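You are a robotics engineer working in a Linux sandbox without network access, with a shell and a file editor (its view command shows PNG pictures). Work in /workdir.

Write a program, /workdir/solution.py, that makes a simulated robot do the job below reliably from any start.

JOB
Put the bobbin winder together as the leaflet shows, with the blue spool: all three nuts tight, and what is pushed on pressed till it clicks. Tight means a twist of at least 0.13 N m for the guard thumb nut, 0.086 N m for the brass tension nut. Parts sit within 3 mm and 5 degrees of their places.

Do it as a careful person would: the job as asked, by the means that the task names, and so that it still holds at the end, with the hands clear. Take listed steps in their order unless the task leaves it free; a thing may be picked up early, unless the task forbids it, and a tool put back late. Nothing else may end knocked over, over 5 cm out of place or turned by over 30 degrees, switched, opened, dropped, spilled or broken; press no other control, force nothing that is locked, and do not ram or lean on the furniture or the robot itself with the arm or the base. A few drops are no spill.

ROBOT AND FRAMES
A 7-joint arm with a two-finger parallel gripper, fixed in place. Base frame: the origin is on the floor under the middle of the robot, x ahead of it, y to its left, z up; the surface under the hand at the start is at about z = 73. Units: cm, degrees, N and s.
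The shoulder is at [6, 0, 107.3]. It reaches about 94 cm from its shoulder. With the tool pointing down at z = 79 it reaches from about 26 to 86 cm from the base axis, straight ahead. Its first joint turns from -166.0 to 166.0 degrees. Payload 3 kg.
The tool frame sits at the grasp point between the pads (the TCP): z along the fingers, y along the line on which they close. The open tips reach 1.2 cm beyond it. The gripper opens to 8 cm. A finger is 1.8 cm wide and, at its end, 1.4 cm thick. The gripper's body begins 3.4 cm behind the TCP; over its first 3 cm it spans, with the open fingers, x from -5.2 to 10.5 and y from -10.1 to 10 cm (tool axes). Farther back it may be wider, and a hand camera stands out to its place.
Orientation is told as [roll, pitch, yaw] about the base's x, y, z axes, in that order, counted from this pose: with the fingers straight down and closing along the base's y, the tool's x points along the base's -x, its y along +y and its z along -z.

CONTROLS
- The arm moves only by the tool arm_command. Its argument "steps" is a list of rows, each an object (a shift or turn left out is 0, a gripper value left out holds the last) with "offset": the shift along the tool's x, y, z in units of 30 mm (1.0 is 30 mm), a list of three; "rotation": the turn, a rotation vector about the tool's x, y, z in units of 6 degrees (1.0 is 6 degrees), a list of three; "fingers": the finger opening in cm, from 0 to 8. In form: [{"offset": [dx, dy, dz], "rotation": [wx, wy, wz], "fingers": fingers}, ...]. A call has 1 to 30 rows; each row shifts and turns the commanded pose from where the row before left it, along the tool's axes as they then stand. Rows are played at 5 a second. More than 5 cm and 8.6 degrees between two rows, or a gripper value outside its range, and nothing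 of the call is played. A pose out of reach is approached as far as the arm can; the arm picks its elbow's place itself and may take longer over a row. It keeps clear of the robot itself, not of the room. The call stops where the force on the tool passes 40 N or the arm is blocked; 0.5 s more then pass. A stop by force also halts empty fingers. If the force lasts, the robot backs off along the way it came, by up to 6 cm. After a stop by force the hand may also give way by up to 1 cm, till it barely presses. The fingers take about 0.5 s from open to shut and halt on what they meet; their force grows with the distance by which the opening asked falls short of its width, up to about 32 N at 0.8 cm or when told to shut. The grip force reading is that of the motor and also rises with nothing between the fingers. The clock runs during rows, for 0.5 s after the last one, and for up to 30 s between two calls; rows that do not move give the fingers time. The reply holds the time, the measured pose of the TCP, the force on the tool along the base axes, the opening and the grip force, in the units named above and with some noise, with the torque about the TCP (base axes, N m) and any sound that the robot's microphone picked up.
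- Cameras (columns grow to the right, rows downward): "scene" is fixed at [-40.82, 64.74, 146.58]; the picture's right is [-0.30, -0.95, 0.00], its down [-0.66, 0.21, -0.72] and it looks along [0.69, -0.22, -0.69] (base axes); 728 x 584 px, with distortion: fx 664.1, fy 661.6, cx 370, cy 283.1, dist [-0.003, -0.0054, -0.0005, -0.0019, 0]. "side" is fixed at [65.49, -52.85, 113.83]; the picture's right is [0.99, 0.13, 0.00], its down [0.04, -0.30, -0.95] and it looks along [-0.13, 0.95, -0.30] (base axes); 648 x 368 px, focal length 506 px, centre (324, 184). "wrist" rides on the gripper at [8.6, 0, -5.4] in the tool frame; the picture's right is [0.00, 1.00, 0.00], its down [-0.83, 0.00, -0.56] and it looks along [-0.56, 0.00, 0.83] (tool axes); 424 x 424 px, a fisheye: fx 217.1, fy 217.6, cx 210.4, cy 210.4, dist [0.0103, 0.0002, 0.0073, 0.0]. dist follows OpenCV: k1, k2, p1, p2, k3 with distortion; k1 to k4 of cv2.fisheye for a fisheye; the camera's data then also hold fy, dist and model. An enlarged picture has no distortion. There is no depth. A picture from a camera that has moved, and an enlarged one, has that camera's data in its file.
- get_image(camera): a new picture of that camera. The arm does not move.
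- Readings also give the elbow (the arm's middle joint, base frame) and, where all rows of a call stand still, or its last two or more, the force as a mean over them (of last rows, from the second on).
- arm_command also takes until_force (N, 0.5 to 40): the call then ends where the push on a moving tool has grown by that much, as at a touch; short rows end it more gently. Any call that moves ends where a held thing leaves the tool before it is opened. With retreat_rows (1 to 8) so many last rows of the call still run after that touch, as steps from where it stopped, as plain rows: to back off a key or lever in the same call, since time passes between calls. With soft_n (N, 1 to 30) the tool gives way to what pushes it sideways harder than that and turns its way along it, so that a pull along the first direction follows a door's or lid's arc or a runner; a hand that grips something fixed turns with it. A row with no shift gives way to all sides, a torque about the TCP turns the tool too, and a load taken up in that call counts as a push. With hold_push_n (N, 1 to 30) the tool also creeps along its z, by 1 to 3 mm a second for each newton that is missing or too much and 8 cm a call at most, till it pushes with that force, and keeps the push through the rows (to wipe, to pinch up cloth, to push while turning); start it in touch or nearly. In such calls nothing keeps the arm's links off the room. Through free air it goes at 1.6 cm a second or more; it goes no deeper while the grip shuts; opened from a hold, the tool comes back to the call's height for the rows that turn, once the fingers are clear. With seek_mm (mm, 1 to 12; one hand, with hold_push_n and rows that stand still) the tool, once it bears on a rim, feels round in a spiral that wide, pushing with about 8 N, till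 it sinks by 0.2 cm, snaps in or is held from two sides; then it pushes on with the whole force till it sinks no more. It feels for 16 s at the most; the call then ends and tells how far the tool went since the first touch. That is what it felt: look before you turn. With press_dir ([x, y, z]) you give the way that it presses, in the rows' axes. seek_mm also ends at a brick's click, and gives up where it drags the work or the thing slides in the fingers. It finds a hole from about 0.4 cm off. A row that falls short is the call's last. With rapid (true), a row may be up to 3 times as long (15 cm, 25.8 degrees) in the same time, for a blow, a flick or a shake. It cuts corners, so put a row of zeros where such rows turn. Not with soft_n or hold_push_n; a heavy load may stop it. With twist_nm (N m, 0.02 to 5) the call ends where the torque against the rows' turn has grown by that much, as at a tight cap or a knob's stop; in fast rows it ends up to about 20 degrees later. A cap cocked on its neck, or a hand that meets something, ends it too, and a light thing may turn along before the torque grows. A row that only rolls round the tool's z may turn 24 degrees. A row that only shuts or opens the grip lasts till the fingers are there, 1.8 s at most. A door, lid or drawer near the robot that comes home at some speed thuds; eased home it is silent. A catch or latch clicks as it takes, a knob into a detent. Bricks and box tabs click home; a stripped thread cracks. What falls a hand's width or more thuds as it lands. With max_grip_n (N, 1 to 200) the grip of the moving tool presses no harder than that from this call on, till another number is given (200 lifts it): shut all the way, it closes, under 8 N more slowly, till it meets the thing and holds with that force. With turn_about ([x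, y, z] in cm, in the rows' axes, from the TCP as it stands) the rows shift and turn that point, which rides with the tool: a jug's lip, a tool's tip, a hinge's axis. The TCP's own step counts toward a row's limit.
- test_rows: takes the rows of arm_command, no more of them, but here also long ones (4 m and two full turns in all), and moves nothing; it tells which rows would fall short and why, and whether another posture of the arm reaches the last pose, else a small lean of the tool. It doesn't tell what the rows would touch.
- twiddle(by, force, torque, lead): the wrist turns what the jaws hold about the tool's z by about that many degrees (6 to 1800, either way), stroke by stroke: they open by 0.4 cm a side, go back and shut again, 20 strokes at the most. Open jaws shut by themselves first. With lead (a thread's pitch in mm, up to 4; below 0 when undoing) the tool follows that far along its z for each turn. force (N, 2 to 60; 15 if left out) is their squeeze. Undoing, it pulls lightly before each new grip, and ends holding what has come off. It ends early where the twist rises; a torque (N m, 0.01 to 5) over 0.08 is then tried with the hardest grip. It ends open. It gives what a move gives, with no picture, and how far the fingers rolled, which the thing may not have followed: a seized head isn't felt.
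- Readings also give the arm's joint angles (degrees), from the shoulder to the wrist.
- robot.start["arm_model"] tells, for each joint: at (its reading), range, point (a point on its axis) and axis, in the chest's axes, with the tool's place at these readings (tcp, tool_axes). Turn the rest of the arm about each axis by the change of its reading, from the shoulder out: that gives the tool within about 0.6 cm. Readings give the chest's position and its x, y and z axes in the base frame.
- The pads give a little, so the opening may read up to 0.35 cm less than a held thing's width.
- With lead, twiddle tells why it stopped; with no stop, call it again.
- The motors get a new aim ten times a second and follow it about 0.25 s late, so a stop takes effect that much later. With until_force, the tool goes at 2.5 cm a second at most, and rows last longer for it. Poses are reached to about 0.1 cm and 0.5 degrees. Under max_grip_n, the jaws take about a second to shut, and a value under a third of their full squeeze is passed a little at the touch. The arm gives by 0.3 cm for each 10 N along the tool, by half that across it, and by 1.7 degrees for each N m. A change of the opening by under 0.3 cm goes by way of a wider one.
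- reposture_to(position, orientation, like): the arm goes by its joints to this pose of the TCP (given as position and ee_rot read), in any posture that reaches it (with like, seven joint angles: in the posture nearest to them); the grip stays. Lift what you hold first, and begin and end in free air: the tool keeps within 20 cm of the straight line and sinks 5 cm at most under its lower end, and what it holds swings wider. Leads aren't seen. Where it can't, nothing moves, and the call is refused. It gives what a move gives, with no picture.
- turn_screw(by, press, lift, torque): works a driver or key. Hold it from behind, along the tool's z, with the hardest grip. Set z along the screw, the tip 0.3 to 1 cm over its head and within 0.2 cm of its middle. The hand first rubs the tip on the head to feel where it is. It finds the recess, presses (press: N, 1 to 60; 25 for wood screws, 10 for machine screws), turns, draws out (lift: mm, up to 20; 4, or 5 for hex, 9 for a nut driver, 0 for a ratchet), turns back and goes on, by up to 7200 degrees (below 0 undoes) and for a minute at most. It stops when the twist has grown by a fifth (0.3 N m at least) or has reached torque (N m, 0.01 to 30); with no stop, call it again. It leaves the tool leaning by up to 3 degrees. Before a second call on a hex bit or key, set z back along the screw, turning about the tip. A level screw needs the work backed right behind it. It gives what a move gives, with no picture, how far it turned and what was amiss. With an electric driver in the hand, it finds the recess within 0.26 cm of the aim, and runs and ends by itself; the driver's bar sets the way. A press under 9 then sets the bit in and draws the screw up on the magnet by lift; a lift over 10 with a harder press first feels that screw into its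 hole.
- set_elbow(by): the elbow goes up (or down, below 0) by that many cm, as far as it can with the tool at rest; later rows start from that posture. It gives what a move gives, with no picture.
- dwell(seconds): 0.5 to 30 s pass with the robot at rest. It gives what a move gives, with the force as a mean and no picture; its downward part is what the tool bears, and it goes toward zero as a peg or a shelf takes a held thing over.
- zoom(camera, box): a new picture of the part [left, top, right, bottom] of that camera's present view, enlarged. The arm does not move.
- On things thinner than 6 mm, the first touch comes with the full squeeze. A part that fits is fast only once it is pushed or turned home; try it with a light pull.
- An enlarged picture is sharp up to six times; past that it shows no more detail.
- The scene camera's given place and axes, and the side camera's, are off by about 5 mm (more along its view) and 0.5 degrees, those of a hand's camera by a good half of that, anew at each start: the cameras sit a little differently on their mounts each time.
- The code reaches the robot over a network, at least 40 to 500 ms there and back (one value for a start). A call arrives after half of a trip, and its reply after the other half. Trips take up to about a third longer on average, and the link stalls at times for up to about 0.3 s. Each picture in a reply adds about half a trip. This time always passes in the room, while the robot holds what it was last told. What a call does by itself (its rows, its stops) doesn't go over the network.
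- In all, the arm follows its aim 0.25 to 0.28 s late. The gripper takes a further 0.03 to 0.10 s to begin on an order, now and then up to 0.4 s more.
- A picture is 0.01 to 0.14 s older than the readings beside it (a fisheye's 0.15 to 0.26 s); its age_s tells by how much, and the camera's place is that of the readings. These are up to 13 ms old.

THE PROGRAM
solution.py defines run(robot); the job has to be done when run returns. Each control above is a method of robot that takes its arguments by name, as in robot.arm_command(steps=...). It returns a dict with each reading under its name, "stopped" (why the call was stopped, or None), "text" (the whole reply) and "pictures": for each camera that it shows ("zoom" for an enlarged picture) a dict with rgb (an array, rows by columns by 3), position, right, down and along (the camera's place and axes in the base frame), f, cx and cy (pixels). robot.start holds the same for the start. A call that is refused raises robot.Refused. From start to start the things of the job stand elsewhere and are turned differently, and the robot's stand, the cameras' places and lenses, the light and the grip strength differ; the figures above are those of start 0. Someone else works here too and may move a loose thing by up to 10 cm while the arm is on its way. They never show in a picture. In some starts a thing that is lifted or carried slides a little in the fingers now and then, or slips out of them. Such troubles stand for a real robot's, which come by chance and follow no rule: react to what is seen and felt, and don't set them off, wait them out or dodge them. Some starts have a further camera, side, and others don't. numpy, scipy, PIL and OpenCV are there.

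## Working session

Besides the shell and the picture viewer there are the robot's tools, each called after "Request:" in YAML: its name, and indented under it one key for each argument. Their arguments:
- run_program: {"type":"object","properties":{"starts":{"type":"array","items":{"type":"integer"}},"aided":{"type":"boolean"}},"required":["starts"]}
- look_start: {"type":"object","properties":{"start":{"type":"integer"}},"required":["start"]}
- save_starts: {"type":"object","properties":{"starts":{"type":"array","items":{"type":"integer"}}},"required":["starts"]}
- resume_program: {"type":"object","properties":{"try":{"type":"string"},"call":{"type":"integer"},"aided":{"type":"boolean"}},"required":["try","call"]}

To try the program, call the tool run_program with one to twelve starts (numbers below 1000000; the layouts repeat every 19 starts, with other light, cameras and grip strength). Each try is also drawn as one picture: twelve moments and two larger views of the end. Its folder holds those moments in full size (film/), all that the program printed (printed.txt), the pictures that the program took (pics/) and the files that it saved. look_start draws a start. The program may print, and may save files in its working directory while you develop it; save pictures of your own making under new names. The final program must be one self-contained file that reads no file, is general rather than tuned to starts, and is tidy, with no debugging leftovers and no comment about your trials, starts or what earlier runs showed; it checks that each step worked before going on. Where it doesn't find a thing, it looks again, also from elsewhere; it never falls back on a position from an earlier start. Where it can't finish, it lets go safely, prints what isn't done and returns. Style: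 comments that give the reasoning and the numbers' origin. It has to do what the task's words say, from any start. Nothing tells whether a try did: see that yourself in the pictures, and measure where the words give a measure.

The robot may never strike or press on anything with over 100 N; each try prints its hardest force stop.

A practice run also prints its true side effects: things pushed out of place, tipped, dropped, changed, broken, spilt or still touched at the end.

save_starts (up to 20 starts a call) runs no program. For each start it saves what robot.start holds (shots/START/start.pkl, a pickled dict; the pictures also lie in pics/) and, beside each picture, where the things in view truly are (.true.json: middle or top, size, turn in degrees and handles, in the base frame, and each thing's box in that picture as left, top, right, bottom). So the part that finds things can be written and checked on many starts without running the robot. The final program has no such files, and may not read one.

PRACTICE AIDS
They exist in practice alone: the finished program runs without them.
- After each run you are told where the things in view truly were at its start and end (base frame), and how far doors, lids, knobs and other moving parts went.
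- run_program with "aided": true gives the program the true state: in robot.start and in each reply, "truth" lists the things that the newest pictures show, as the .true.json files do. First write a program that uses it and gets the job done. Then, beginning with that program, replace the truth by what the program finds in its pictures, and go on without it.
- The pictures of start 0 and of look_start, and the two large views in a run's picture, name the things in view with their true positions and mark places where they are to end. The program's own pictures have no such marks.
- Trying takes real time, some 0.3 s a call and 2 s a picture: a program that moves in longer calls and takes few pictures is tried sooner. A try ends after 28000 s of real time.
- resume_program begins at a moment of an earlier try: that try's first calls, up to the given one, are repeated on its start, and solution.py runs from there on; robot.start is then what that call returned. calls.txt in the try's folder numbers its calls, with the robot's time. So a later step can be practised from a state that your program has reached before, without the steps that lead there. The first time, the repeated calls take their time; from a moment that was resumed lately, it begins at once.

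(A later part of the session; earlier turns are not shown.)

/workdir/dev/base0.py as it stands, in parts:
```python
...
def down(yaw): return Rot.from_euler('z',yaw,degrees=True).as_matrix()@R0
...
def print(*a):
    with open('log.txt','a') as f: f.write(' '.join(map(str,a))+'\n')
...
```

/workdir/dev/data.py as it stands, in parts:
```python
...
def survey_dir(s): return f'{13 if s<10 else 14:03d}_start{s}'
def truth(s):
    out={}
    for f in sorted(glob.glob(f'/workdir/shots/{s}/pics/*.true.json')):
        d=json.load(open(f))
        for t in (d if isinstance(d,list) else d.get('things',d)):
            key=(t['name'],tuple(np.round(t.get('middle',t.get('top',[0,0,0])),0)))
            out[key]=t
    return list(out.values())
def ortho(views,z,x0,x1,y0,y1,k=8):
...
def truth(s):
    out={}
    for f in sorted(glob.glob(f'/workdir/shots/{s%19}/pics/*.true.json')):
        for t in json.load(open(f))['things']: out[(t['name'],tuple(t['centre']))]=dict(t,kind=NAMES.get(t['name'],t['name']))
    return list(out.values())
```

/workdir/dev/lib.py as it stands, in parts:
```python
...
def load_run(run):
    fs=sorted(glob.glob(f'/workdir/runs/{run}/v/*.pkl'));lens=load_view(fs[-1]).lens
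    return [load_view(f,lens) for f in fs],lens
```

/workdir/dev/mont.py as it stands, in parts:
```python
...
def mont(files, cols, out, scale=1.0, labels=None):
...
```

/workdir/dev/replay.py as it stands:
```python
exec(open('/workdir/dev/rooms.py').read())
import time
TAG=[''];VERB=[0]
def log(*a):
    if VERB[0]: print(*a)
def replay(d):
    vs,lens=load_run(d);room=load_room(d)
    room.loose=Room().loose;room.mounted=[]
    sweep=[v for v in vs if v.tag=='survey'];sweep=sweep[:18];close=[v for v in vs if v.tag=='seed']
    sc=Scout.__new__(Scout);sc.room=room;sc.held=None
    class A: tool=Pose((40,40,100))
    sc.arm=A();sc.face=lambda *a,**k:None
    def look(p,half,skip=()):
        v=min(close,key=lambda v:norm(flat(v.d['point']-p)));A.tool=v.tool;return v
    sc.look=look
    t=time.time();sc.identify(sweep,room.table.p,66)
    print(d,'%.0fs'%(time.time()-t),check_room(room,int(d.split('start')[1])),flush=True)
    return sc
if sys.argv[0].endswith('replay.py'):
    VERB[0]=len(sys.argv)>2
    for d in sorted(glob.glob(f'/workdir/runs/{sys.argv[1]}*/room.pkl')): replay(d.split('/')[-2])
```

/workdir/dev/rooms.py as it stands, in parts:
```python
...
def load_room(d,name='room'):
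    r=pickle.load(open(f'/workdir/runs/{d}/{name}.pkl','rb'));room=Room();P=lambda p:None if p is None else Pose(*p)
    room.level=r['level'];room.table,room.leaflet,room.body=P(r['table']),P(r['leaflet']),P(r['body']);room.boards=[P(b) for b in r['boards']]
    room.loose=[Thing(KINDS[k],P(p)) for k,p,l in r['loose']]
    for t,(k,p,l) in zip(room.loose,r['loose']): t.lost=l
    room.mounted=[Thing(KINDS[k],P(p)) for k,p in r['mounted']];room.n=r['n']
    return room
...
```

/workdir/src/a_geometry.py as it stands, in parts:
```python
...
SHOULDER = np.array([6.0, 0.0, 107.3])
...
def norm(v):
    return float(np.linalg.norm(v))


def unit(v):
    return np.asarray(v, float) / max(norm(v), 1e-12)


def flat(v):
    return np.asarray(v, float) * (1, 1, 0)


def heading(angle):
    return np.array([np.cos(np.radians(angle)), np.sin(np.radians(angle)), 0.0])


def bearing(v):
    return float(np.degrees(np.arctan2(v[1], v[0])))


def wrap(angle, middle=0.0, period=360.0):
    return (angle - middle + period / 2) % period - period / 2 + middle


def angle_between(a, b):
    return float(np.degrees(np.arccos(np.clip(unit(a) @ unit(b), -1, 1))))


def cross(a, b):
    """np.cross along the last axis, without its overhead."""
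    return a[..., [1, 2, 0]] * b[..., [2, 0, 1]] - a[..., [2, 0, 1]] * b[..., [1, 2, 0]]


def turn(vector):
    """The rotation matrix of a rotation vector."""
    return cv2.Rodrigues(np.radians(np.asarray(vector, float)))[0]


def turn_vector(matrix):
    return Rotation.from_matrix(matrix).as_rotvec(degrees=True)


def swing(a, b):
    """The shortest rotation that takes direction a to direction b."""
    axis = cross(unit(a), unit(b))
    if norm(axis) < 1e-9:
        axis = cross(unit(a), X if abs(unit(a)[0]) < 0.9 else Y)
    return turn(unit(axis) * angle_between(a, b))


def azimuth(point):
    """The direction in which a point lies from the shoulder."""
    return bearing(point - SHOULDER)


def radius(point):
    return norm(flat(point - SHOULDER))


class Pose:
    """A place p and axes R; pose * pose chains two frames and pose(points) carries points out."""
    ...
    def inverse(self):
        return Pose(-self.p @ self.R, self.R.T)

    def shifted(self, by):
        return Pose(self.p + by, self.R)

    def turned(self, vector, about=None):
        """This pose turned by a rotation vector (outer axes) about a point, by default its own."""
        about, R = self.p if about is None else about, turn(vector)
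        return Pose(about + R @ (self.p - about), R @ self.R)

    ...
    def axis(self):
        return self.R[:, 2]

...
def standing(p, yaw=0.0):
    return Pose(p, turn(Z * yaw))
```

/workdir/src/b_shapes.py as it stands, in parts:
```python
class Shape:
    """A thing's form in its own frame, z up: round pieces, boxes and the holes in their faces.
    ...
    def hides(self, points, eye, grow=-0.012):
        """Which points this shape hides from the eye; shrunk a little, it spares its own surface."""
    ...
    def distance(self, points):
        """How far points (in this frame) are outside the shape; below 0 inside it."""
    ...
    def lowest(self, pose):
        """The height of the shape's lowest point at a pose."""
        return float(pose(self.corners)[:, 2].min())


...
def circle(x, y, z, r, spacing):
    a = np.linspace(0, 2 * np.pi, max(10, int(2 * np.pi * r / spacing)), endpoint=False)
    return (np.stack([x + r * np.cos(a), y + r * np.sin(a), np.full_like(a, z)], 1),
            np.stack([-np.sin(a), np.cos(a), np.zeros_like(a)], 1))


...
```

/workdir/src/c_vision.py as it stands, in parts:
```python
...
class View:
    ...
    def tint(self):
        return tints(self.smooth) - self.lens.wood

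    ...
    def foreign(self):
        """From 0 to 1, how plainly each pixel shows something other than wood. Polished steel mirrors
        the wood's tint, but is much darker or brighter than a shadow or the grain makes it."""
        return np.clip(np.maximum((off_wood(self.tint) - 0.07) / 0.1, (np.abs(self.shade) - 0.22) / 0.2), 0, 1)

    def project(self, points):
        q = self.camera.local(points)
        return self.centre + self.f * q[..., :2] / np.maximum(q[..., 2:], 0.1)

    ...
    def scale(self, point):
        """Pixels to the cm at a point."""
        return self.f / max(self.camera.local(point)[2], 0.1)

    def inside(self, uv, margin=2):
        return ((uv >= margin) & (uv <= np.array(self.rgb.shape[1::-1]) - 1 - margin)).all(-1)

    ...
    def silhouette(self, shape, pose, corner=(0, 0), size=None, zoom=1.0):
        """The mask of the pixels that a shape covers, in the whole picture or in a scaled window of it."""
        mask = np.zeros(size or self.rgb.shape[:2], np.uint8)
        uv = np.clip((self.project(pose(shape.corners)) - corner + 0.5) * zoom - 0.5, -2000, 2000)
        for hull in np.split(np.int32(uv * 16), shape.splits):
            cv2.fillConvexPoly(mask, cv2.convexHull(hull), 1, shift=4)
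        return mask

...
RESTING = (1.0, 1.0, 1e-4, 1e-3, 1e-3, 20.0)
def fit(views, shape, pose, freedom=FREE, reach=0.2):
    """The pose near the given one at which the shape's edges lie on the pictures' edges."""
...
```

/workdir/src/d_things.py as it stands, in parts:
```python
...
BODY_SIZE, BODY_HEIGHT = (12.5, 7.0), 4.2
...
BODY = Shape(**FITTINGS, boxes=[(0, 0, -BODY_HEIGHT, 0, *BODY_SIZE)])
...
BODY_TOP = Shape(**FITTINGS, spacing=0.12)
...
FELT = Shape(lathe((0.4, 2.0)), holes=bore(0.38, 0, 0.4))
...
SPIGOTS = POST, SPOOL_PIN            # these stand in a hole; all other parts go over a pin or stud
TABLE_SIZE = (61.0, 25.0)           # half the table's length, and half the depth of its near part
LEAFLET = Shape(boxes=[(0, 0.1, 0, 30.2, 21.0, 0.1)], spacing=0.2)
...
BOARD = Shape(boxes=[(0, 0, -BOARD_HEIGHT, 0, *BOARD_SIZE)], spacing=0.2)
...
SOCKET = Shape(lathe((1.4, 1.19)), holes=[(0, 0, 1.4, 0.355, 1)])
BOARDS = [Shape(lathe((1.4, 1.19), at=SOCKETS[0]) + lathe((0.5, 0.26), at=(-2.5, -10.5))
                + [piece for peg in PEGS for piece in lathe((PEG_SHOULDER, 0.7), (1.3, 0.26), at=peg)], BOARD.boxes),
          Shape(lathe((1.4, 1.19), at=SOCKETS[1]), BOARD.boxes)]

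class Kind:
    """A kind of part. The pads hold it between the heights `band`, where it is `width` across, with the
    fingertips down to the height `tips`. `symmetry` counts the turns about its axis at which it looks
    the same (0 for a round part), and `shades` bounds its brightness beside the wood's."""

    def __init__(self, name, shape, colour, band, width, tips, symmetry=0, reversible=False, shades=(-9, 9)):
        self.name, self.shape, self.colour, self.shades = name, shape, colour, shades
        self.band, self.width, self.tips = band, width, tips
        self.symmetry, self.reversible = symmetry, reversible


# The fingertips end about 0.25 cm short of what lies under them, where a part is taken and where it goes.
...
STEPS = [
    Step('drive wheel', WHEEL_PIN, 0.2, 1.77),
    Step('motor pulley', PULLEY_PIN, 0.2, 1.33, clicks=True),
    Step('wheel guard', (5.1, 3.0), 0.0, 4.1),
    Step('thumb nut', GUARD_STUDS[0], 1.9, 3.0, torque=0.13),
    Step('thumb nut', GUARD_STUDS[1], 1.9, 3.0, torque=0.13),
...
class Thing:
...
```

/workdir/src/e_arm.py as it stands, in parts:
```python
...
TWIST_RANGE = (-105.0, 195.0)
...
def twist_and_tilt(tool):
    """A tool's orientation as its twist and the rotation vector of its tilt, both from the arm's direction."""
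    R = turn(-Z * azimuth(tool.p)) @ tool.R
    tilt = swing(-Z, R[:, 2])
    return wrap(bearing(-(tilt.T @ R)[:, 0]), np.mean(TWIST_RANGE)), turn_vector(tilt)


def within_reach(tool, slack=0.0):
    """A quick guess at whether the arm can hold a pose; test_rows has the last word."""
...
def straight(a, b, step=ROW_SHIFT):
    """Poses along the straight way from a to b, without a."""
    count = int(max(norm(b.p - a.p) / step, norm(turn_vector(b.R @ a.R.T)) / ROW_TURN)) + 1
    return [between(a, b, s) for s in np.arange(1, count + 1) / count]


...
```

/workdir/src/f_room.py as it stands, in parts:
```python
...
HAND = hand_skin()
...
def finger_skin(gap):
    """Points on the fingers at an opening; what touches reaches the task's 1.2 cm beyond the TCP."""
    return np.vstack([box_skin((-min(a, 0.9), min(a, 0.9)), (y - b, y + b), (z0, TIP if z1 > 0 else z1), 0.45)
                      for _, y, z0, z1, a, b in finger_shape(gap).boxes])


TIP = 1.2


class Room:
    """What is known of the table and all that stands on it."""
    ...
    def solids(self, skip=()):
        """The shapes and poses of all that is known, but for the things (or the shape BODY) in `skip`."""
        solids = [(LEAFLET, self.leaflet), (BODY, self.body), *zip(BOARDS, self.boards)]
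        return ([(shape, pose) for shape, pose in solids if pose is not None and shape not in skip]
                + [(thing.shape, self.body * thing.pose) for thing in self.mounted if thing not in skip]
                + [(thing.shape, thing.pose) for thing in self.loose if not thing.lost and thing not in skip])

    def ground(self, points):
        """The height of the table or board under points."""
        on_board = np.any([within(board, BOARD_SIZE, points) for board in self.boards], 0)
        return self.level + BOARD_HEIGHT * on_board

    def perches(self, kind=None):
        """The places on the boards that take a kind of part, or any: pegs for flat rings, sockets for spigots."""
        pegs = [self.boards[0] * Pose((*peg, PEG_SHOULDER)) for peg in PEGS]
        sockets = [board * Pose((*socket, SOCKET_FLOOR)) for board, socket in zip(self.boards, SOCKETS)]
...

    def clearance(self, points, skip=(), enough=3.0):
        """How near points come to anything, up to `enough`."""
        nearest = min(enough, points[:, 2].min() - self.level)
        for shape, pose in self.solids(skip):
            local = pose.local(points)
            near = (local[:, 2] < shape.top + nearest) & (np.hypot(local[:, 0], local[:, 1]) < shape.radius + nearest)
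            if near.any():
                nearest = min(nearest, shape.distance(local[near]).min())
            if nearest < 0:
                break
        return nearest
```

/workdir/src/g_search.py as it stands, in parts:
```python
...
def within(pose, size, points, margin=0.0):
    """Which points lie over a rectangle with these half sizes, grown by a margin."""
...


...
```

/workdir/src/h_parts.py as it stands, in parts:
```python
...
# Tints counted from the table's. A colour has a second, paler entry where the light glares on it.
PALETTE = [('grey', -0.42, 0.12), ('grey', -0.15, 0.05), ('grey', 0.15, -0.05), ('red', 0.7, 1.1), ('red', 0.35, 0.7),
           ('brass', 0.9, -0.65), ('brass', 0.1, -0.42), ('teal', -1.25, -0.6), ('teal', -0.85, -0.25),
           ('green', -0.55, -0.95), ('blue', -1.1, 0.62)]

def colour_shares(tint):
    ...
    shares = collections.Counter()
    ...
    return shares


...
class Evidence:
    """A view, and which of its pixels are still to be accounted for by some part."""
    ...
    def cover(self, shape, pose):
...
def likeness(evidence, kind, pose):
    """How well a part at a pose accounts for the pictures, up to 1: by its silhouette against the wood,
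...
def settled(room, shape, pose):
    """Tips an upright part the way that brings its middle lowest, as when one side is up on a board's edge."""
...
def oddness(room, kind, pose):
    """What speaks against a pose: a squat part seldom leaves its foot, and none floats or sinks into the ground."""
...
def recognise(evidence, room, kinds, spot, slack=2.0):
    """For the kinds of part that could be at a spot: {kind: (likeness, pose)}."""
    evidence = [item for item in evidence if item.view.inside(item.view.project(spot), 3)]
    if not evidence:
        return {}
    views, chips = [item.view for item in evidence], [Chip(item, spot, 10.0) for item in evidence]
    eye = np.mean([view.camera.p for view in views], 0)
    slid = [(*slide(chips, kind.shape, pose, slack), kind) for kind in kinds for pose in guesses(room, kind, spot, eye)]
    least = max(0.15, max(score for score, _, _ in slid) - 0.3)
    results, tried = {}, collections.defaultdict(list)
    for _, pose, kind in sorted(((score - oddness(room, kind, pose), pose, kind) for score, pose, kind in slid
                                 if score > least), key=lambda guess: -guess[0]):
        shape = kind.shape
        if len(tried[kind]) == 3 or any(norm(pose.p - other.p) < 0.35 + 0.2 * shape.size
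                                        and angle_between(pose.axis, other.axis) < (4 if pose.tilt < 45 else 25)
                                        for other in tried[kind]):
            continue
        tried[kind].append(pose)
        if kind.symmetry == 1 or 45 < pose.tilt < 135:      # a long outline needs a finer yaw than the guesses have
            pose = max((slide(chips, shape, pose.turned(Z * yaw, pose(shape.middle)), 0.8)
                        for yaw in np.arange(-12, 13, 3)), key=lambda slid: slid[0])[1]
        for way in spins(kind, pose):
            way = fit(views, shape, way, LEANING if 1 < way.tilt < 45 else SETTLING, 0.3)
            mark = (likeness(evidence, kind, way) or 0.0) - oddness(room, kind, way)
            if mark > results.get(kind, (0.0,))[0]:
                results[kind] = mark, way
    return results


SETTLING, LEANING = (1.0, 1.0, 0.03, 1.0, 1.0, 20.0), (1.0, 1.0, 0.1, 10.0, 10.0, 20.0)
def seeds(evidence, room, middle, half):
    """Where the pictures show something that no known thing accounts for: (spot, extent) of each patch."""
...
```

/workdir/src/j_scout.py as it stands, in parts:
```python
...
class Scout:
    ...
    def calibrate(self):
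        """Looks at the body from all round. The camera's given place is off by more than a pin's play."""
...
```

View /tmp/a.png

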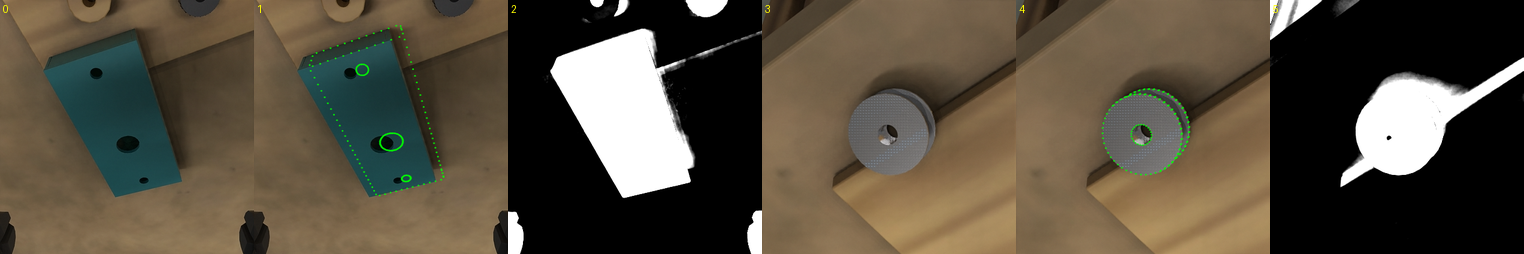

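```bash
cd /workdir; cat > /tmp/g3.py <<'E'
exec(open('/workdir/dev/replay.py').read())
for d in ['015_start38','015_start39','015_start40','015_start46']:
    vs,lens=load_run(d);room=load_room(d);things=room.loose;room.loose=Room().loose
    ev=[Evidence(v,room) for v in vs if v.tag=='seed' or v.n<vs[18].n]
    for th in things:
        if th.lost or th.kind.name not in ('bobbin','spring','guide post','speed knob'): continue
        out=[]
        for e in ev:
            v=e.view
            if not v.inside(v.project(th.middle),3): continue
            m=(v.silhouette(th.shape,th.pose)>0)&e.open
            if m.sum()<12: continue
            sh=colour_shares(v.tint[m][::3]);out.append('%.0fpx %.2f %s t%s'%(v.scale(th.middle),v.foreign[m].mean(),{k:round(float(x),1) for k,x in sh.items() if x>.1 and k!='grey'},np.round(np.median(v.tint[m],0),2)))
        print(d[9:],th.kind.name,' | '.join(out))
E
python3 /tmp/g3.py | cut -c1-260
```

```text
38 guide post 11px 0.78 {} t[-0.26  0.08] | 11px 0.89 {} t[-0.34  0.1 ] | 11px 0.69 {} t[-0.15  0.05] | 63px 0.70 {} t[-0.28  0.  ]
38 speed knob 11px 1.00 {'red': 1.0} t[0.35 0.84] | 11px 1.00 {'red': 1.0} t[0.28 0.8 ] | 11px 1.00 {'red': 1.0} t[0.38 0.86] | 50px 1.00 {'red': 1.0} t[0.76 1.11]
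38 bobbin 11px 0.98 {} t[-0.25  0.1 ] | 11px 0.97 {} t[-0.33  0.1 ] | 55px 0.97 {} t[-0.24  0.1 ]
38 spring 10px 0.98 {} t[-0.33  0.08] | 10px 0.99 {} t[-0.34  0.09] | 59px 1.00 {} t[-0.36  0.08]
39 guide post 13px 0.51 {} t[-0.05  0.03] | 12px 0.61 {} t[-0.14  0.05] | 12px 0.60 {} t[-0.17  0.07] | 61px 0.35 {} t[ 0.05 -0.02] | 63px 0.48 {} t[-0.05  0.02]
39 speed knob 10px 1.00 {'red': 1.0} t[0.46 0.9 ] | 10px 1.00 {'red': 1.0} t[0.4  0.85] | 52px 1.00 {'red': 1.0} t[0.94 1.17]
39 bobbin 11px 0.99 {} t[-0.36  0.12] | 11px 0.99 {} t[-0.42  0.12] | 11px 0.99 {'teal': 0.6} t[-0.81  0.05] | 54px 1.00 {} t[-0.42  0.11]
39 spring 11px 0.95 {} t[-0.42  0.1 ] | 11px 0.98 {} t[-0.43  0.1 ] | 60px 0.97 {} t[-0.34  0.1 ]
40 guide post 11px 0.87 {} t[-0.17  0.05] | 11px 0.84 {} t[-0.2   0.07] | 9px 0.78 {} t[-0.22  0.08] | 18px 0.80 {} t[-0.03  0.01] | 51px 0.79 {} t[-0.27  0.07]
40 speed knob 11px 1.00 {'red': 0.9} t[0.29 0.76] | 11px 1.00 {'red': 1.0} t[0.27 0.77] | 56px 1.00 {'red': 1.0} t[0.85 1.13]
40 bobbin 11px 0.98 {} t[-0.26  0.12] | 11px 0.96 {} t[-0.2   0.12] | 55px 0.99 {} t[-0.3  0.1]
40 spring 11px 0.96 {} t[-0.41  0.1 ] | 11px 0.95 {} t[-0.39  0.1 ] | 11px 0.94 {} t[-0.39  0.1 ] | 60px 0.95 {} t[-0.33  0.11]
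46 guide post 10px 0.82 {} t[-0.24  0.08] | 12px 0.78 {} t[-0.24  0.08] | 10px 0.89 {} t[-0.25  0.08] | 12px 0.84 {} t[-0.23  0.07] | 51px 0.76 {} t[-0.25  0.06]
46 speed knob 9px 1.00 {'red': 1.0} t[0.82 1.07] | 11px 1.00 {'red': 1.0} t[0.84 1.12] | 9px 1.00 {'red': 1.0} t[0.69 1.03] | 11px 1.00 {'red': 1.0} t[0.71 1.07] | 52px 1.00 {'red': 1.0} t[0.99 1.16]
46 bobbin 10px 0.79 {} t[-0.05  0.06] | 10px 0.93 {} t[-0.18  0.08] | 54px 0.35 {} t[-0.04  0.05]
46 spring 12px 0.98 {} t[-0.43  0.13] | 12px 1.00 {} t[-0.42  0.1 ] | 12px 1.00 {} t[-0.41  0.09] | 12px 0.99 {} t[-0.39  0.09] | 60px 1.00 {} t[-0.36  0.1 ]
```

```bash
cd /workdir; python3 - <<'E'
p='src/h_parts.py';s=open(p).read()
s=s.replace('''PALETTE = [('grey', -0.42, 0.12), ('grey', -0.15, 0.05), ('grey', 0.15, -0.05), ('red', 0.7, 1.1), ('red', 0.35, 0.7),
           ('brass', 0.9, -0.65), ('brass', 0.1, -0.42), ('teal', -1.25, -0.6), ('teal', -0.85, -0.25),
           ('green', -0.55, -0.95), ('blue', -1.1, 0.62)]''','''PALETTE = [('grey', -0.8, 0.1), ('grey', -0.42, 0.12), ('grey', -0.15, 0.05), ('grey', 0.15, -0.05),
           ('red', 0.7, 1.1), ('red', 0.35, 0.7), ('brass', 0.9, -0.65), ('brass', 0.1, -0.42),
           ('teal', -1.25, -0.6), ('teal', -0.85, -0.25), ('green', -0.55, -0.95), ('blue', -1.1, 0.62)]''')
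s=s.replace('''            mark = (likeness(evidence, kind, way) or 0.0) - oddness(room, kind, way)
            if mark > results.get(kind, (0.0,))[0]:
                results[kind] = mark, way
    return results
''','''            offer(kind, way)
    for kind in sorted(results, key=lambda kind: -results[kind][0])[:2]:
        if results[kind][0] < 0.65:     # it may have been caught by the edge of its shadow
            pose = results[kind][1]
            for by in (X, -X, Y, -Y):
                offer(kind, pose.shifted(by * min(0.6, 0.2 * kind.shape.size)))
    return results
''').replace('''            way = fit(views, shape, way, LEANING if 1 < way.tilt < 45 else SETTLING, 0.3)
''','').replace('''    results, tried = {}, collections.defaultdict(list)
''','''    results, tried = {}, collections.defaultdict(list)

    def offer(kind, pose):
        pose = fit(views, kind.shape, pose, LEANING if 2 < pose.tilt < 45 else SETTLING, 0.3)
        mark = (likeness(evidence, kind, pose) or 0.0) - oddness(room, kind, pose)
        if mark > results.get(kind, (0.0,))[0]:
            results[kind] = mark, pose

''')
open(p,'w').write(s)

p='src/d_things.py';s=open(p).read()
s=s.replace('''        self.symmetry, self.reversible = symmetry, reversible
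''','''        self.symmetry, self.reversible = symmetry, reversible
        self.pivot = (max(band[0], tips) + min(band[1], tips + PAD)) / 2      # the middle of what the pads cover
''').replace('''class Kind:''','''TIP, PAD = 1.2, 2.1                 # how far the fingers reach beyond the TCP, and the length of their pads


class Kind:''')
open(p,'w').write(s)

p='src/f_room.py';s=open(p).read()
s=s.replace("TIP = 1.2\n\n\n","")
s=s.replace('''        for shape, pose in self.solids(skip):
            local = pose.local(points)
''','''        low, high = points.min(0), points.max(0)
        for shape, pose in self.solids(skip):
            middle = pose(shape.middle)
            if norm(middle - np.clip(middle, low, high)) > shape.size + nearest:
                continue
            local = pose.local(points)
''')
s=s.replace('''    def ground(self''','''    def winder(self):
        """The body's fittings and the parts on them as one shape."""
        pieces, boxes, holes = list(BODY_TOP.pieces), [], list(BODY_TOP.holes)
        for thing in self.mounted:
            x, y, z = thing.pose.p
            pieces += list(thing.shape.pieces + (x, y, z, z, 0, 0))
            boxes += list(thing.shape.boxes + (x, y, z, z, 0, 0))
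        return Shape(pieces, boxes, holes)

    @property
    def ceiling(self):
        """The height of the highest thing on the body."""
        return self.level + BODY_HEIGHT + max([BODY.top] + [thing.pose.p[2] + thing.shape.top for thing in self.mounted])

    def ground(self''')
open(p,'w').write(s)
E
cat > src/i_plans.py <<'E'
# ----------------------------------------------------------------------------------------------
# Choosing how to take a part and where to put it. Lower costs are better.
# ----------------------------------------------------------------------------------------------

# `yaw` is about the way the fingers close and `lean` counts from the part's axis. The guard may also be
# taken off its middle (`shift`), or askew, in which case the pads turn it straight.
Grip = collections.namedtuple('Grip', 'yaw lean shift skew')
LEANS = (0, 15, 25, 35, 45, 53, 62, 75, 90)
HAND_ROOM = 0.3                     # the least that the hand keeps from anything
RELEASE = 0.8                       # how much wider than a part the fingers open to let it go


def square_grip(thing, grip):
    """The tool's pose for a grip, without regard to what is in the way."""
    kind, pose, wish = thing.kind, thing.pose, heading(grip.yaw)
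    if kind.symmetry == 1:
        line = turn(pose.axis * grip.skew) @ pose.R[:, 1]
    elif pose.tilt > 12:            # the hand is 20 cm wide, so only a level line leaves it room
        line = unit(cross(Z, pose.axis))
    else:
        line = unit(wish - (wish @ pose.axis) * pose.axis)
    line = line * np.sign(line @ wish)
    R = np.column_stack([cross(pose.axis, line), line, -pose.axis]) @ turn(-Y * grip.lean)
    return Pose(pose((grip.shift, 0, kind.pivot)) - (kind.tips + TIP - kind.pivot) * R[:, 2], R)


def pad_cover(thing, grip, tool):
    """The length of the part that the pads cover."""
    low, high = thing.kind.band
    line = tool.local(thing.pose([(grip.shift, 0, z) for z in np.linspace(low, high, 40)]))
    return (high - low) * np.mean((np.abs(line[:, 0]) < 0.85) & (line[:, 2] > TIP - PAD) & (line[:, 2] < TIP))


def take(room, thing, grip):
    """(cost, tool's pose, opening) of a grip raised till the fingertips are free, or None if it has no room."""
    kind, options = thing.kind, []
    width = (kind.width + 1.8 * np.sin(np.radians(abs(grip.skew)))) / np.cos(np.radians(grip.skew))
    for opening, cost in ((min(width + 1.6, 8.0), 0.0), (width + 0.9, 0.5)):
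        tool, fingers = square_grip(thing, grip), np.vstack([finger_skin(opening), finger_skin(width + 0.5)])
        for _ in range(6):
            lacking = 0.15 - room.clearance(tool(fingers), enough=0.15)
            if lacking < 0.03:
                break
            tool, cost = tool.shifted(Z * lacking), cost + lacking
        if lacking >= 0.03 or pad_cover(thing, grip, tool) < min(0.35, np.ptp(kind.band) / 2):
            continue
        hand = room.clearance(tool(HAND), enough=1.5)
        if hand >= HAND_ROOM and within_reach(tool, 0.7):
            beside = room.clearance(tool(fingers) + 0.6 * Z, [thing], 0.7)
            options.append((cost + (1.5 - hand) + 4 * (0.7 - beside), tool, opening))
    return min(options, key=lambda option: option[0], default=None)


def posture_cost(tool):
    """Grows with the tool's tilt, towards the ends of joint 7's range and at the end of the arm's reach."""
    twist, tilt = twist_and_tilt(tool)
    return norm(tilt) / 15 + ((twist - np.mean(TWIST_RANGE)) / 170) ** 2 + 0.7 * (not within_reach(tool, -1.0))


def cheapest_first(candidates, weigh):
    """Takes (cost so far, item) pairs and yields what `weigh` makes of the items, as (further cost, ...),
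    cheapest first. An item is only weighed when it might be the next."""
    waiting = []
    for cost, item in [*sorted(candidates, key=lambda candidate: candidate[0]), (np.inf, None)]:
        waiting.sort(key=lambda entry: entry[0])
        while waiting and waiting[0][0] <= cost:
            yield waiting.pop(0)[1]
        weighed = item is not None and weigh(item)
        if weighed:
            waiting.append((cost + weighed[0], (item, *weighed[1:])))


def grips(room, thing, most_lean):
    """Yields (grip, tool's pose, opening) for the grips that have room."""
    pose, shifts, skews = thing.pose, [0], [0]
    if thing.kind.symmetry == 1:
        yaws, shifts, skews = pose.yaw + np.array([-90, 90]), (0, -2.5, 2.5, -4.5, 4.5), (0, -20, 20)
    else:
        yaws = bearing(pose.axis) + np.array([-90, 90]) if pose.tilt > 12 else np.arange(0, 360, 15)
    leans = {side * lean for lean in LEANS for side in (-1, 1) if lean <= most_lean}
    tools = {grip: square_grip(thing, grip) for grip in itertools.starmap(Grip, itertools.product(yaws, leans, shifts, skews))}
    return cheapest_first([(posture_cost(tool) + abs(grip.lean) / 30 + abs(grip.shift) / 3 + abs(grip.skew) / 5, grip)
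                           for grip, tool in tools.items() if angle_between(tool.axis, -Z) < 56 and within_reach(tool, 1.5)],
                          lambda grip: take(room, thing, grip))


def gripped(thing, grip, tool):
    """The part's pose in the tool's frame once the pads have centred and squared it."""
    hold = tool.inverse() * thing.pose
    pivot = hold((grip.shift, 0, thing.kind.pivot))
    hold = hold.turned(turn_vector(swing(hold.axis, hold.axis * (1, 0, 1))), pivot)
    if thing.kind.symmetry == 1:
        hold = hold.turned(turn_vector(swing(hold.R[:, 1], Y * np.sign(hold.R[1, 1]))), pivot)
    return hold.shifted(-Y * pivot[1])


class Place:
    """Where a part is to be put: its pose, which may be turned about the vertical by any of `yaws` (a dict
    of their costs), and how far it slides onto a pin or into a hole on the way down."""

    def __init__(self, pose, yaws, depth=0.0):
        self.pose, self.yaws, self.depth = pose, yaws, depth

    def tool(self, thing, hold, yaw):
        up = self.pose.axis if self.pose.tilt < 45 else Z
        return self.pose.turned(up * yaw, self.pose(thing.shape.middle)) * hold.inverse()


ANY_YAW = dict.fromkeys(range(0, 360, 15), 0.0)


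def placings(room, thing, hold, place):
    """Yields (yaw, tool's pose) for the turns of a place at which the hand has room."""
    def weigh(yaw):
        tool = place.tool(thing, hold, yaw)
        hand = room.clearance(tool(HAND), [thing], 1.5)
        fingers = tool(finger_skin(thing.kind.width + RELEASE))
        if hand < HAND_ROOM or room.clearance(fingers, [thing], 0.1) < 0.0:
            return None
        beside = room.clearance(fingers + 0.6 * Z, [thing], 0.6)
        eye, mouth = tool(CAMERA) + Z * (place.depth + 2.0), place.pose((0, 0, place.depth + 0.1))[None]
        hidden = any(shape.hides(pose.local(mouth), pose.local(eye), 0.3).any() for shape, pose in room.solids([thing])
                     if shape.distance(pose.local(mouth)) > 0.5)
        return (1.5 - hand) + 4 * (0.6 - beside) + 1.5 * hidden, tool

    tools = {yaw: place.tool(thing, hold, yaw) for yaw in place.yaws}
    return cheapest_first([(place.yaws[yaw] + posture_cost(tool), yaw) for yaw, tool in tools.items()
                           if within_reach(tool, 0.7) and within_reach(tool.shifted(Z * (place.depth + 4)), 0.7)], weigh)


CAMERA = np.array([8.6, 0.0, -5.4])


def seat(room, step):
    """A step's place. One on another part goes by where that part was seen to be."""
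    pose = step.seat
    if step.on:
        base = next(thing for thing in room.mounted if thing.kind.name == step.on)
        pose = base.pose * Pose(Z * (step.seat.p[2] - base.pose.p[2]))
    yaws = ANY_YAW if not step.kind.symmetry else dict.fromkeys(range(0, 360, 360 // step.kind.symmetry), 0.0)
    return Place(room.body * pose, yaws, step.depth)


def open_spots(room, thing):
    """Yields level spots well within reach that have room for a part and the fingers, the nearest first."""
    size = thing.shape.size
    spots = room.table([(x, y, 0) for x in np.arange(-54, 55, 3) for y in np.arange(-21, 22, 3)])
    spots = [spot for spot in spots if 42 < radius(spot) < 68 and within(room.table, TABLE_SIZE, spot, -size - 2.5)]
    others = [(pose(shape.middle), shape.size) for shape, pose in room.solids([thing, BODY, LEAFLET, *BOARDS])]
    others += [(perch.p, SOCKET.radius) for perch in room.perches()]
    rim = (size + 1.0) * np.array([heading(a) for a in range(0, 360, 30)])
    for wanted in (4.0, 2.5):
        for spot in sorted(spots, key=lambda spot: norm(flat(spot - thing.middle)) + abs(radius(spot) - 55)):
            ground = room.ground(spot + rim)
            spot = flat(spot) + Z * ground[0]
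            free = min([norm(flat(spot - middle)) - extent for middle, extent in others]
                       + [shape.distance(pose.local(spot + Z)) - 2.0 for shape, pose in ((BODY, room.body), (LEAFLET, room.leaflet))])
            if np.ptp(ground) == 0 and free > size + wanted:
                yield spot


def upright_rests(room, thing, step):
    """Places where a part can stand while the hand takes a better grip."""
    if thing.shape in SPIGOTS:
        holes = [perch for perch in room.perches(thing.kind)
                 if all(norm(other.pose.p - perch.p) > 2.0 for other in room.loose if other is not thing and not other.lost)]
        return [Place(pose, ANY_YAW, step.depth) for pose in [seat(room, step).pose, *holes] if radius(pose.p) < 77]
    # Set down at the twist that it will have on the body, a guard can be taken with any grip that serves there.
    twist = room.body.yaw - azimuth(room.body.p)
    yaws = {yaw: abs(wrap(yaw)) / 40 for yaw in ANY_YAW} if thing.kind.symmetry else ANY_YAW
    return [Place(standing(spot, azimuth(spot) + twist), yaws) for spot in itertools.islice(open_spots(room, thing), 0, 24, 3)]


def lying_rests(room, thing):
    """Places for a lying part, with its top towards the robot, from where the hand can best lean over it."""
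    places = []
    for spot in itertools.islice(open_spots(room, thing), 0, 24, 3):
        pose = thing.pose.turned(Z * (azimuth(spot) + 180 - bearing(thing.pose.axis)))
        pose = pose.shifted(flat(spot - pose(thing.shape.middle)) + Z * (spot[2] - thing.shape.lowest(pose)))
        places.append(Place(pose, {yaw: abs(wrap(yaw)) / 20 for yaw in ANY_YAW}))
    return places


def plans(room, thing, step, regripped):
    """Yields (grip, tool's pose, place) for the ways to get a part nearer to its seat, the best first:
    straight there; else to stand somewhere for a better grip; else, if it lies, to lie more handily."""
    upright = thing.pose.tilt < 4 or thing.shape in SPIGOTS and thing.pose.tilt < 10
    # The felt must be held at a slant, for the rod to pass the hand.
    stages = [(45 if regripped or thing.shape is FELT else 15, lambda: [seat(room, step)])] * upright
    stages += [(62, lambda: upright_rests(room, thing, step))]
    stages += [(90, lambda: lying_rests(room, thing))] * (thing.pose.tilt > 45)
    for number, (most_lean, places) in enumerate(stages):
        places, hopeless = places(), set()
        for grip, tool, _ in grips(room, thing, most_lean):
            # What a lean allows at a place doesn't depend on the side from which a round part was taken.
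            for place in places:
                if (grip.lean, place) not in hopeless or thing.kind.symmetry:
                    for _, there in itertools.islice(placings(room, thing, gripped(thing, grip, tool), place), 1):
                        yield grip, tool, None if upright and number == 0 else place, there
                    hopeless.add((grip.lean, place))
E
cat > /tmp/t1.py <<'E'
exec(open('/workdir/dev/rooms.py').read())
import time
R=pickle.load(open('/tmp/furn.pkl','rb'))
d=json.load(open(sorted(glob.glob('/workdir/shots/2/pics/*.true.json'))[0]));print([t for t in d['things'] if 'post' in t['name'] or 'wheel' in t['name']])
E
python3 /tmp/t1.py
```

```text
[{'name': 'drive wheel', 'centre': [68.7, 30.2, 75.4], 'size': [5.0, 5.0, 3.9], 'yaw': -53.0, 'tilt': 11, 'foot_top_z': [72.9, 77.8], 'box': [467, 214, 494, 239]}, {'name': 'wheel guard', 'centre': [57.0, 25.0, 74.7], 'size': [12.6, 5.8, 1.9], 'yaw': 13.0, 'tilt': 0, 'foot_top_z': [73.8, 75.7], 'box': [485, 238, 537, 289]}, {'name': 'thread guide post', 'centre': [69.7, 21.4, 74.4], 'size': [1.2, 1.2, 4.7], 'yaw': -30.0, 'tilt': 90, 'foot_top_z': [73.7, 75.1], 'box': [515, 224, 538, 233]}]
```

```bash
cd /workdir; cat > /tmp/mkrooms.py <<'E'
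exec(open('/workdir/dev/rooms.py').read())
R=pickle.load(open('/tmp/furn.pkl','rb'))
P=lambda p:None if p is None else (p.p,p.R)
for s in map(int,sys.argv[1:]):
    vs,lens=load_run(survey_dir(s));r=R[s];lens.wood=r['wood'];room=Room()
    room.table,room.leaflet=Pose(*r['table']),Pose(*r['leaflet']);room.boards=[Pose(*r['b0']),Pose(*r['b1'])]
    room.body=calibrate(vs,BODY_TOP,Pose(*r['body']),[.3,.2,.2,.1]);room.level=room.body.p[2]-4.2
    room.boards=[fit(vs,BOARD,b.shifted(Z*(room.level-73)),RESTING,.3) for b in room.boards]
    room.leaflet=fit(vs,LEAFLET,room.leaflet.shifted(Z*(room.level-73)),RESTING,.3)
    ev=[Evidence(v,room) for v in vs];T=truth(s);found={}
    for th in room.loose:
        c=[t for t in T if t['kind']==th.kind.name and not t.get('used')]
        if c:
            t=c[0];t['used']=1;spot=np.array([*t['centre'][:2],t['centre'][2]+room.level-73])
        elif th.kind.name=='green spool': found[th]=room.boards[0]*Pose((-5,9,0));continue
        else: continue
        r=recognise(ev,room,[th.kind],spot,.7)
        p=r[th.kind][1] if r else standing(spot)
        if t['tilt']<3: p=standing([*t['centre'][:2],t['foot_top_z'][0]+room.level-73],t['yaw']); p=p.shifted(Z*(min([room.ground(p.p)]+[q.p[2] for q in room.perches(th.kind)],key=lambda z:abs(z-p.p[2]))-p.p[2]))
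        else:
            if p.tilt<2: p=settled(room,th.shape,p)
            p=p.turned(unit(cross(Z,p.axis))*(t['tilt']-p.tilt),p(th.shape.middle));p=p.shifted(flat(spot-p(th.shape.middle)))
            q=p(th.shape.points);p=p.shifted(Z*(room.ground(q)-q[:,2]).max())
        found[th]=p
    for th,p in found.items():
        th.pose,th.lost=p,False
        for e in ev: e.cover(th.shape,p)
    for th in room.loose:
        if th.lost:
            rs=[recognise(ev,room,[th.kind],sp).get(th.kind) for sp,_ in seeds(ev,room,room.table.p,66)];rs=[r for r in rs if r]
            if rs: th.pose,th.lost=max(rs,key=lambda r:r[0])[1],False
            print(s,th.kind.name,[round(r[0],2) for r in rs],flush=True)
    os.makedirs(f'/workdir/runs/rooms',exist_ok=True)
    pickle.dump(dict(n=0,level=room.level,table=P(room.table),leaflet=P(room.leaflet),body=P(room.body),boards=[P(b) for b in room.boards],loose=[(t.kind.name,P(t.pose),t.lost) for t in room.loose],mounted=[]),open(f'/workdir/runs/rooms/{s}.pkl','wb'))
E
(python3 /tmp/mkrooms.py 0 1 2 3 4 5 6 7 8 9 > /tmp/o1 2>&1 & python3 /tmp/mkrooms.py 10 11 12 13 14 15 16 17 18 > /tmp/o2 2>&1; wait); cat /tmp/o1 /tmp/o2
cat > dev/plantest.py <<'E'
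exec(open('/workdir/dev/rooms.py').read())
import time
for s in map(int,sys.argv[1:]):
    room=load_room('rooms',str(s));out=[];t0=time.time()
    for step in STEPS:
        th=next((t for t in room.loose if t.kind is step.kind and not t.lost),None);txt=''
        for n in range(4):
            if th is None: break
            plan=next(plans(room,th,step,n>0),None)
            if plan is None: txt+=' NOPLAN r%.0f tilt%.0f'%(radius(th.middle),th.pose.tilt);break
            g,tool,place,there=plan;_,_,op=take(room,th,g)
            if g.lean and not(th.shape is FELT and abs(g.lean)==35) or place or g.shift or g.skew or op<th.kind.width+1.2:
                txt+=' [r%.0f t%.0f L%d%s%s%s%s]'%(radius(th.middle),th.pose.tilt,g.lean,' sh%.1f'%g.shift if g.shift else '',' sk%d'%g.skew if g.skew else '',' narrow' if op<th.kind.width+1.2 else '',' ->rest t%.0f'%place.pose.tilt if place else '')
            if place is None: break
            th.pose=there*gripped(th,g,tool)
        if txt: out.append(step.kind.name+txt)
        if th: room.loose.remove(th)
        m=Thing(step.kind,step.seat);room.mounted.append(m)
    print(s,'%.0fs'%(time.time()-t0),'seats r<=%.0f'%max(radius(room.body(st.seat.p)) for st in STEPS),'; '.join(out),flush=True)
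E
(python3 dev/plantest.py 0 1 2 3 4 5 6 7 8 9 > /tmp/o1 2>&1 & python3 dev/plantest.py 10 11 12 13 14 15 16 17 18 > /tmp/o2 2>&1; wait); cat /tmp/o1 /tmp/o2
```

```text
0 spool cap [np.float64(0.82)]
1 spool cap [np.float64(0.3), np.float64(0.8)]
2 spool cap [np.float64(0.82)]
3 spool cap [np.float64(0.79)]
4 spool cap [np.float64(0.85)]
5 spool cap [np.float64(0.82)]
6 spool cap [np.float64(0.84)]
7 spool cap [np.float64(0.33), np.float64(0.88)]
8 spool cap [np.float64(0.27), np.float64(0.83)]
9 spool cap [np.float64(0.73)]
10 spool cap [np.float64(0.82)]
11 spool cap [np.float64(0.78)]
12 spool cap [np.float64(0.91)]
13 spool cap [np.float64(0.85)]
14 spool cap [np.float64(0.84)]
15 spool cap [np.float64(0.84)]
16 spool cap [np.float64(0.32), np.float64(0.86)]
17 spool cap [np.float64(0.22), np.float64(0.88)]
18 spool cap [np.float64(0.81)]
0 3s seats r<=67 wheel guard [r81 t0 L0 sh4.5]; brass nut [r63 t33 L-25 ->rest t0]; blue spool [r60 t90 L45 ->rest t0]
1 3s seats r<=63 wheel guard [r72 t5 L0 ->rest t0]; bobbin [r43 t27 L-25 ->rest t0]; blue spool [r61 t90 L45 ->rest t0]
2 2s seats r<=54 drive wheel [r70 t11 L0 ->rest t0]; thumb nut [r67 t0 L15]; guide post [r67 t90 L-62 ->rest t0]; blue spool [r82 t0 L15]
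3 2s seats r<=63 wheel guard [r81 t5 L15 ->rest t0]; blue spool [r84 t0 L15]
4 2s seats r<=63 drive wheel [r89 t0 L-45 ->rest t0]; thumb nut [r81 t0 L15]; guide post [r72 t90 L-62 ->rest t0]; bobbin NOPLAN r85 tilt25
5 2s seats r<=64 guide post [r57 t90 L-62 narrow ->rest t0]; spring [r87 t0 L25 ->rest t0]; brass nut [r82 t0 L15]; blue spool [r82 t0 L15]; spool cap [r71 t19 L-45 ->rest t0]
6 2s seats r<=68 wheel guard NOPLAN r83 tilt5; guide post [r70 t90 L62 ->rest t0]; speed knob [r82 t0 L15]
7 3s seats r<=62 guide post [r62 t90 L-90 ->rest t90] [r56 t90 L-62 ->rest t0]; spring [r87 t0 L-35 ->rest t0]; blue spool NOPLAN r78 tilt90
8 2s seats r<=64 wheel guard [r82 t0 L15]; guide post [r58 t90 L90 ->rest t90] [r56 t90 L-62 ->rest t0]; bobbin [r80 t0 L15]
9 2s seats r<=72 drive wheel [r81 t0 L15]; guide post [r85 t90 L-62 ->rest t0]
10 3s seats r<=60 wheel guard [r80 t6 L15 sh2.5 ->rest t0]; guide post [r61 t90 L62 ->rest t0]; blue spool [r81 t0 L15]; spool cap [r53 t28 L-25 ->rest t0]
11 3s seats r<=75 wheel guard NOPLAN r87 tilt0; guide post NOPLAN r86 tilt90; bobbin [r88 t0 L-35 ->rest t0]; spool cap [r81 t23 L35 ->rest t0]
12 2s seats r<=57 guide post [r62 t90 L53 ->rest t0]
13 2s seats r<=64 thumb nut [r80 t0 L15]; guide post [r50 t90 L-62 ->rest t0]; spring [r82 t0 L15]
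14 2s seats r<=70 motor pulley [r83 t0 L15]; wheel guard [r49 t8 L0 ->rest t0]; thumb nut NOPLAN r85 tilt41
15 3s seats r<=75 wheel guard NOPLAN r77 tilt6; speed knob [r62 t25 L-25 ->rest t0]; bobbin [r73 t27 L15 ->rest t0]; brass nut NOPLAN r85 tilt0
16 2s seats r<=60 guide post [r45 t90 L62 ->rest t0]
17 2s seats r<=77 wheel guard [r80 t10 L15 ->rest t0]; thumb nut [r83 t0 L15]; guide post [r74 t90 L-62 ->rest t0]
18 2s seats r<=64 thumb nut [r66 t21 L-15 ->rest t0]; guide post [r56 t90 L62 ->rest t0]; speed knob [r80 t0 L15]
```

```bash
cd /workdir; cat > /tmp/maps.py <<'E'
exec(open('/workdir/dev/rooms.py').read())
ims=[]
for s,name in [(4,'bobbin'),(6,'wheel guard'),(7,'blue spool'),(11,'wheel guard'),(11,'guide post'),(14,'thumb nut'),(15,'wheel guard'),(15,'brass nut')]:
    room=load_room('rooms',str(s));th=max([t for t in room.loose if t.kind.name==name],key=lambda t:radius(t.middle))
    vs,lens=load_run(survey_dir(s));c=th.middle
    im=ortho(vs,74.3,c[0]-16,c[0]+16,c[1]-16,c[1]+16,12).copy()
    P=lambda p:(int((p[0]-c[0]+16)*12),int((c[1]+16-p[1])*12))
    cv2.arrowedLine(im,P(c),P(c-8*heading(azimuth(c))),(255,255,0),1)
    cv2.arrowedLine(im,P(c),P(c+4*th.pose.axis),(0,255,255),1)
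    for r in (80,87): cv2.circle(im,P(SHOULDER),r*12,(255,0,255),1)
    ims.append(im)
mont(ims,4,'/tmp/a.png',1)
E
python3 /tmp/maps.py
```

```text
(no output)
```

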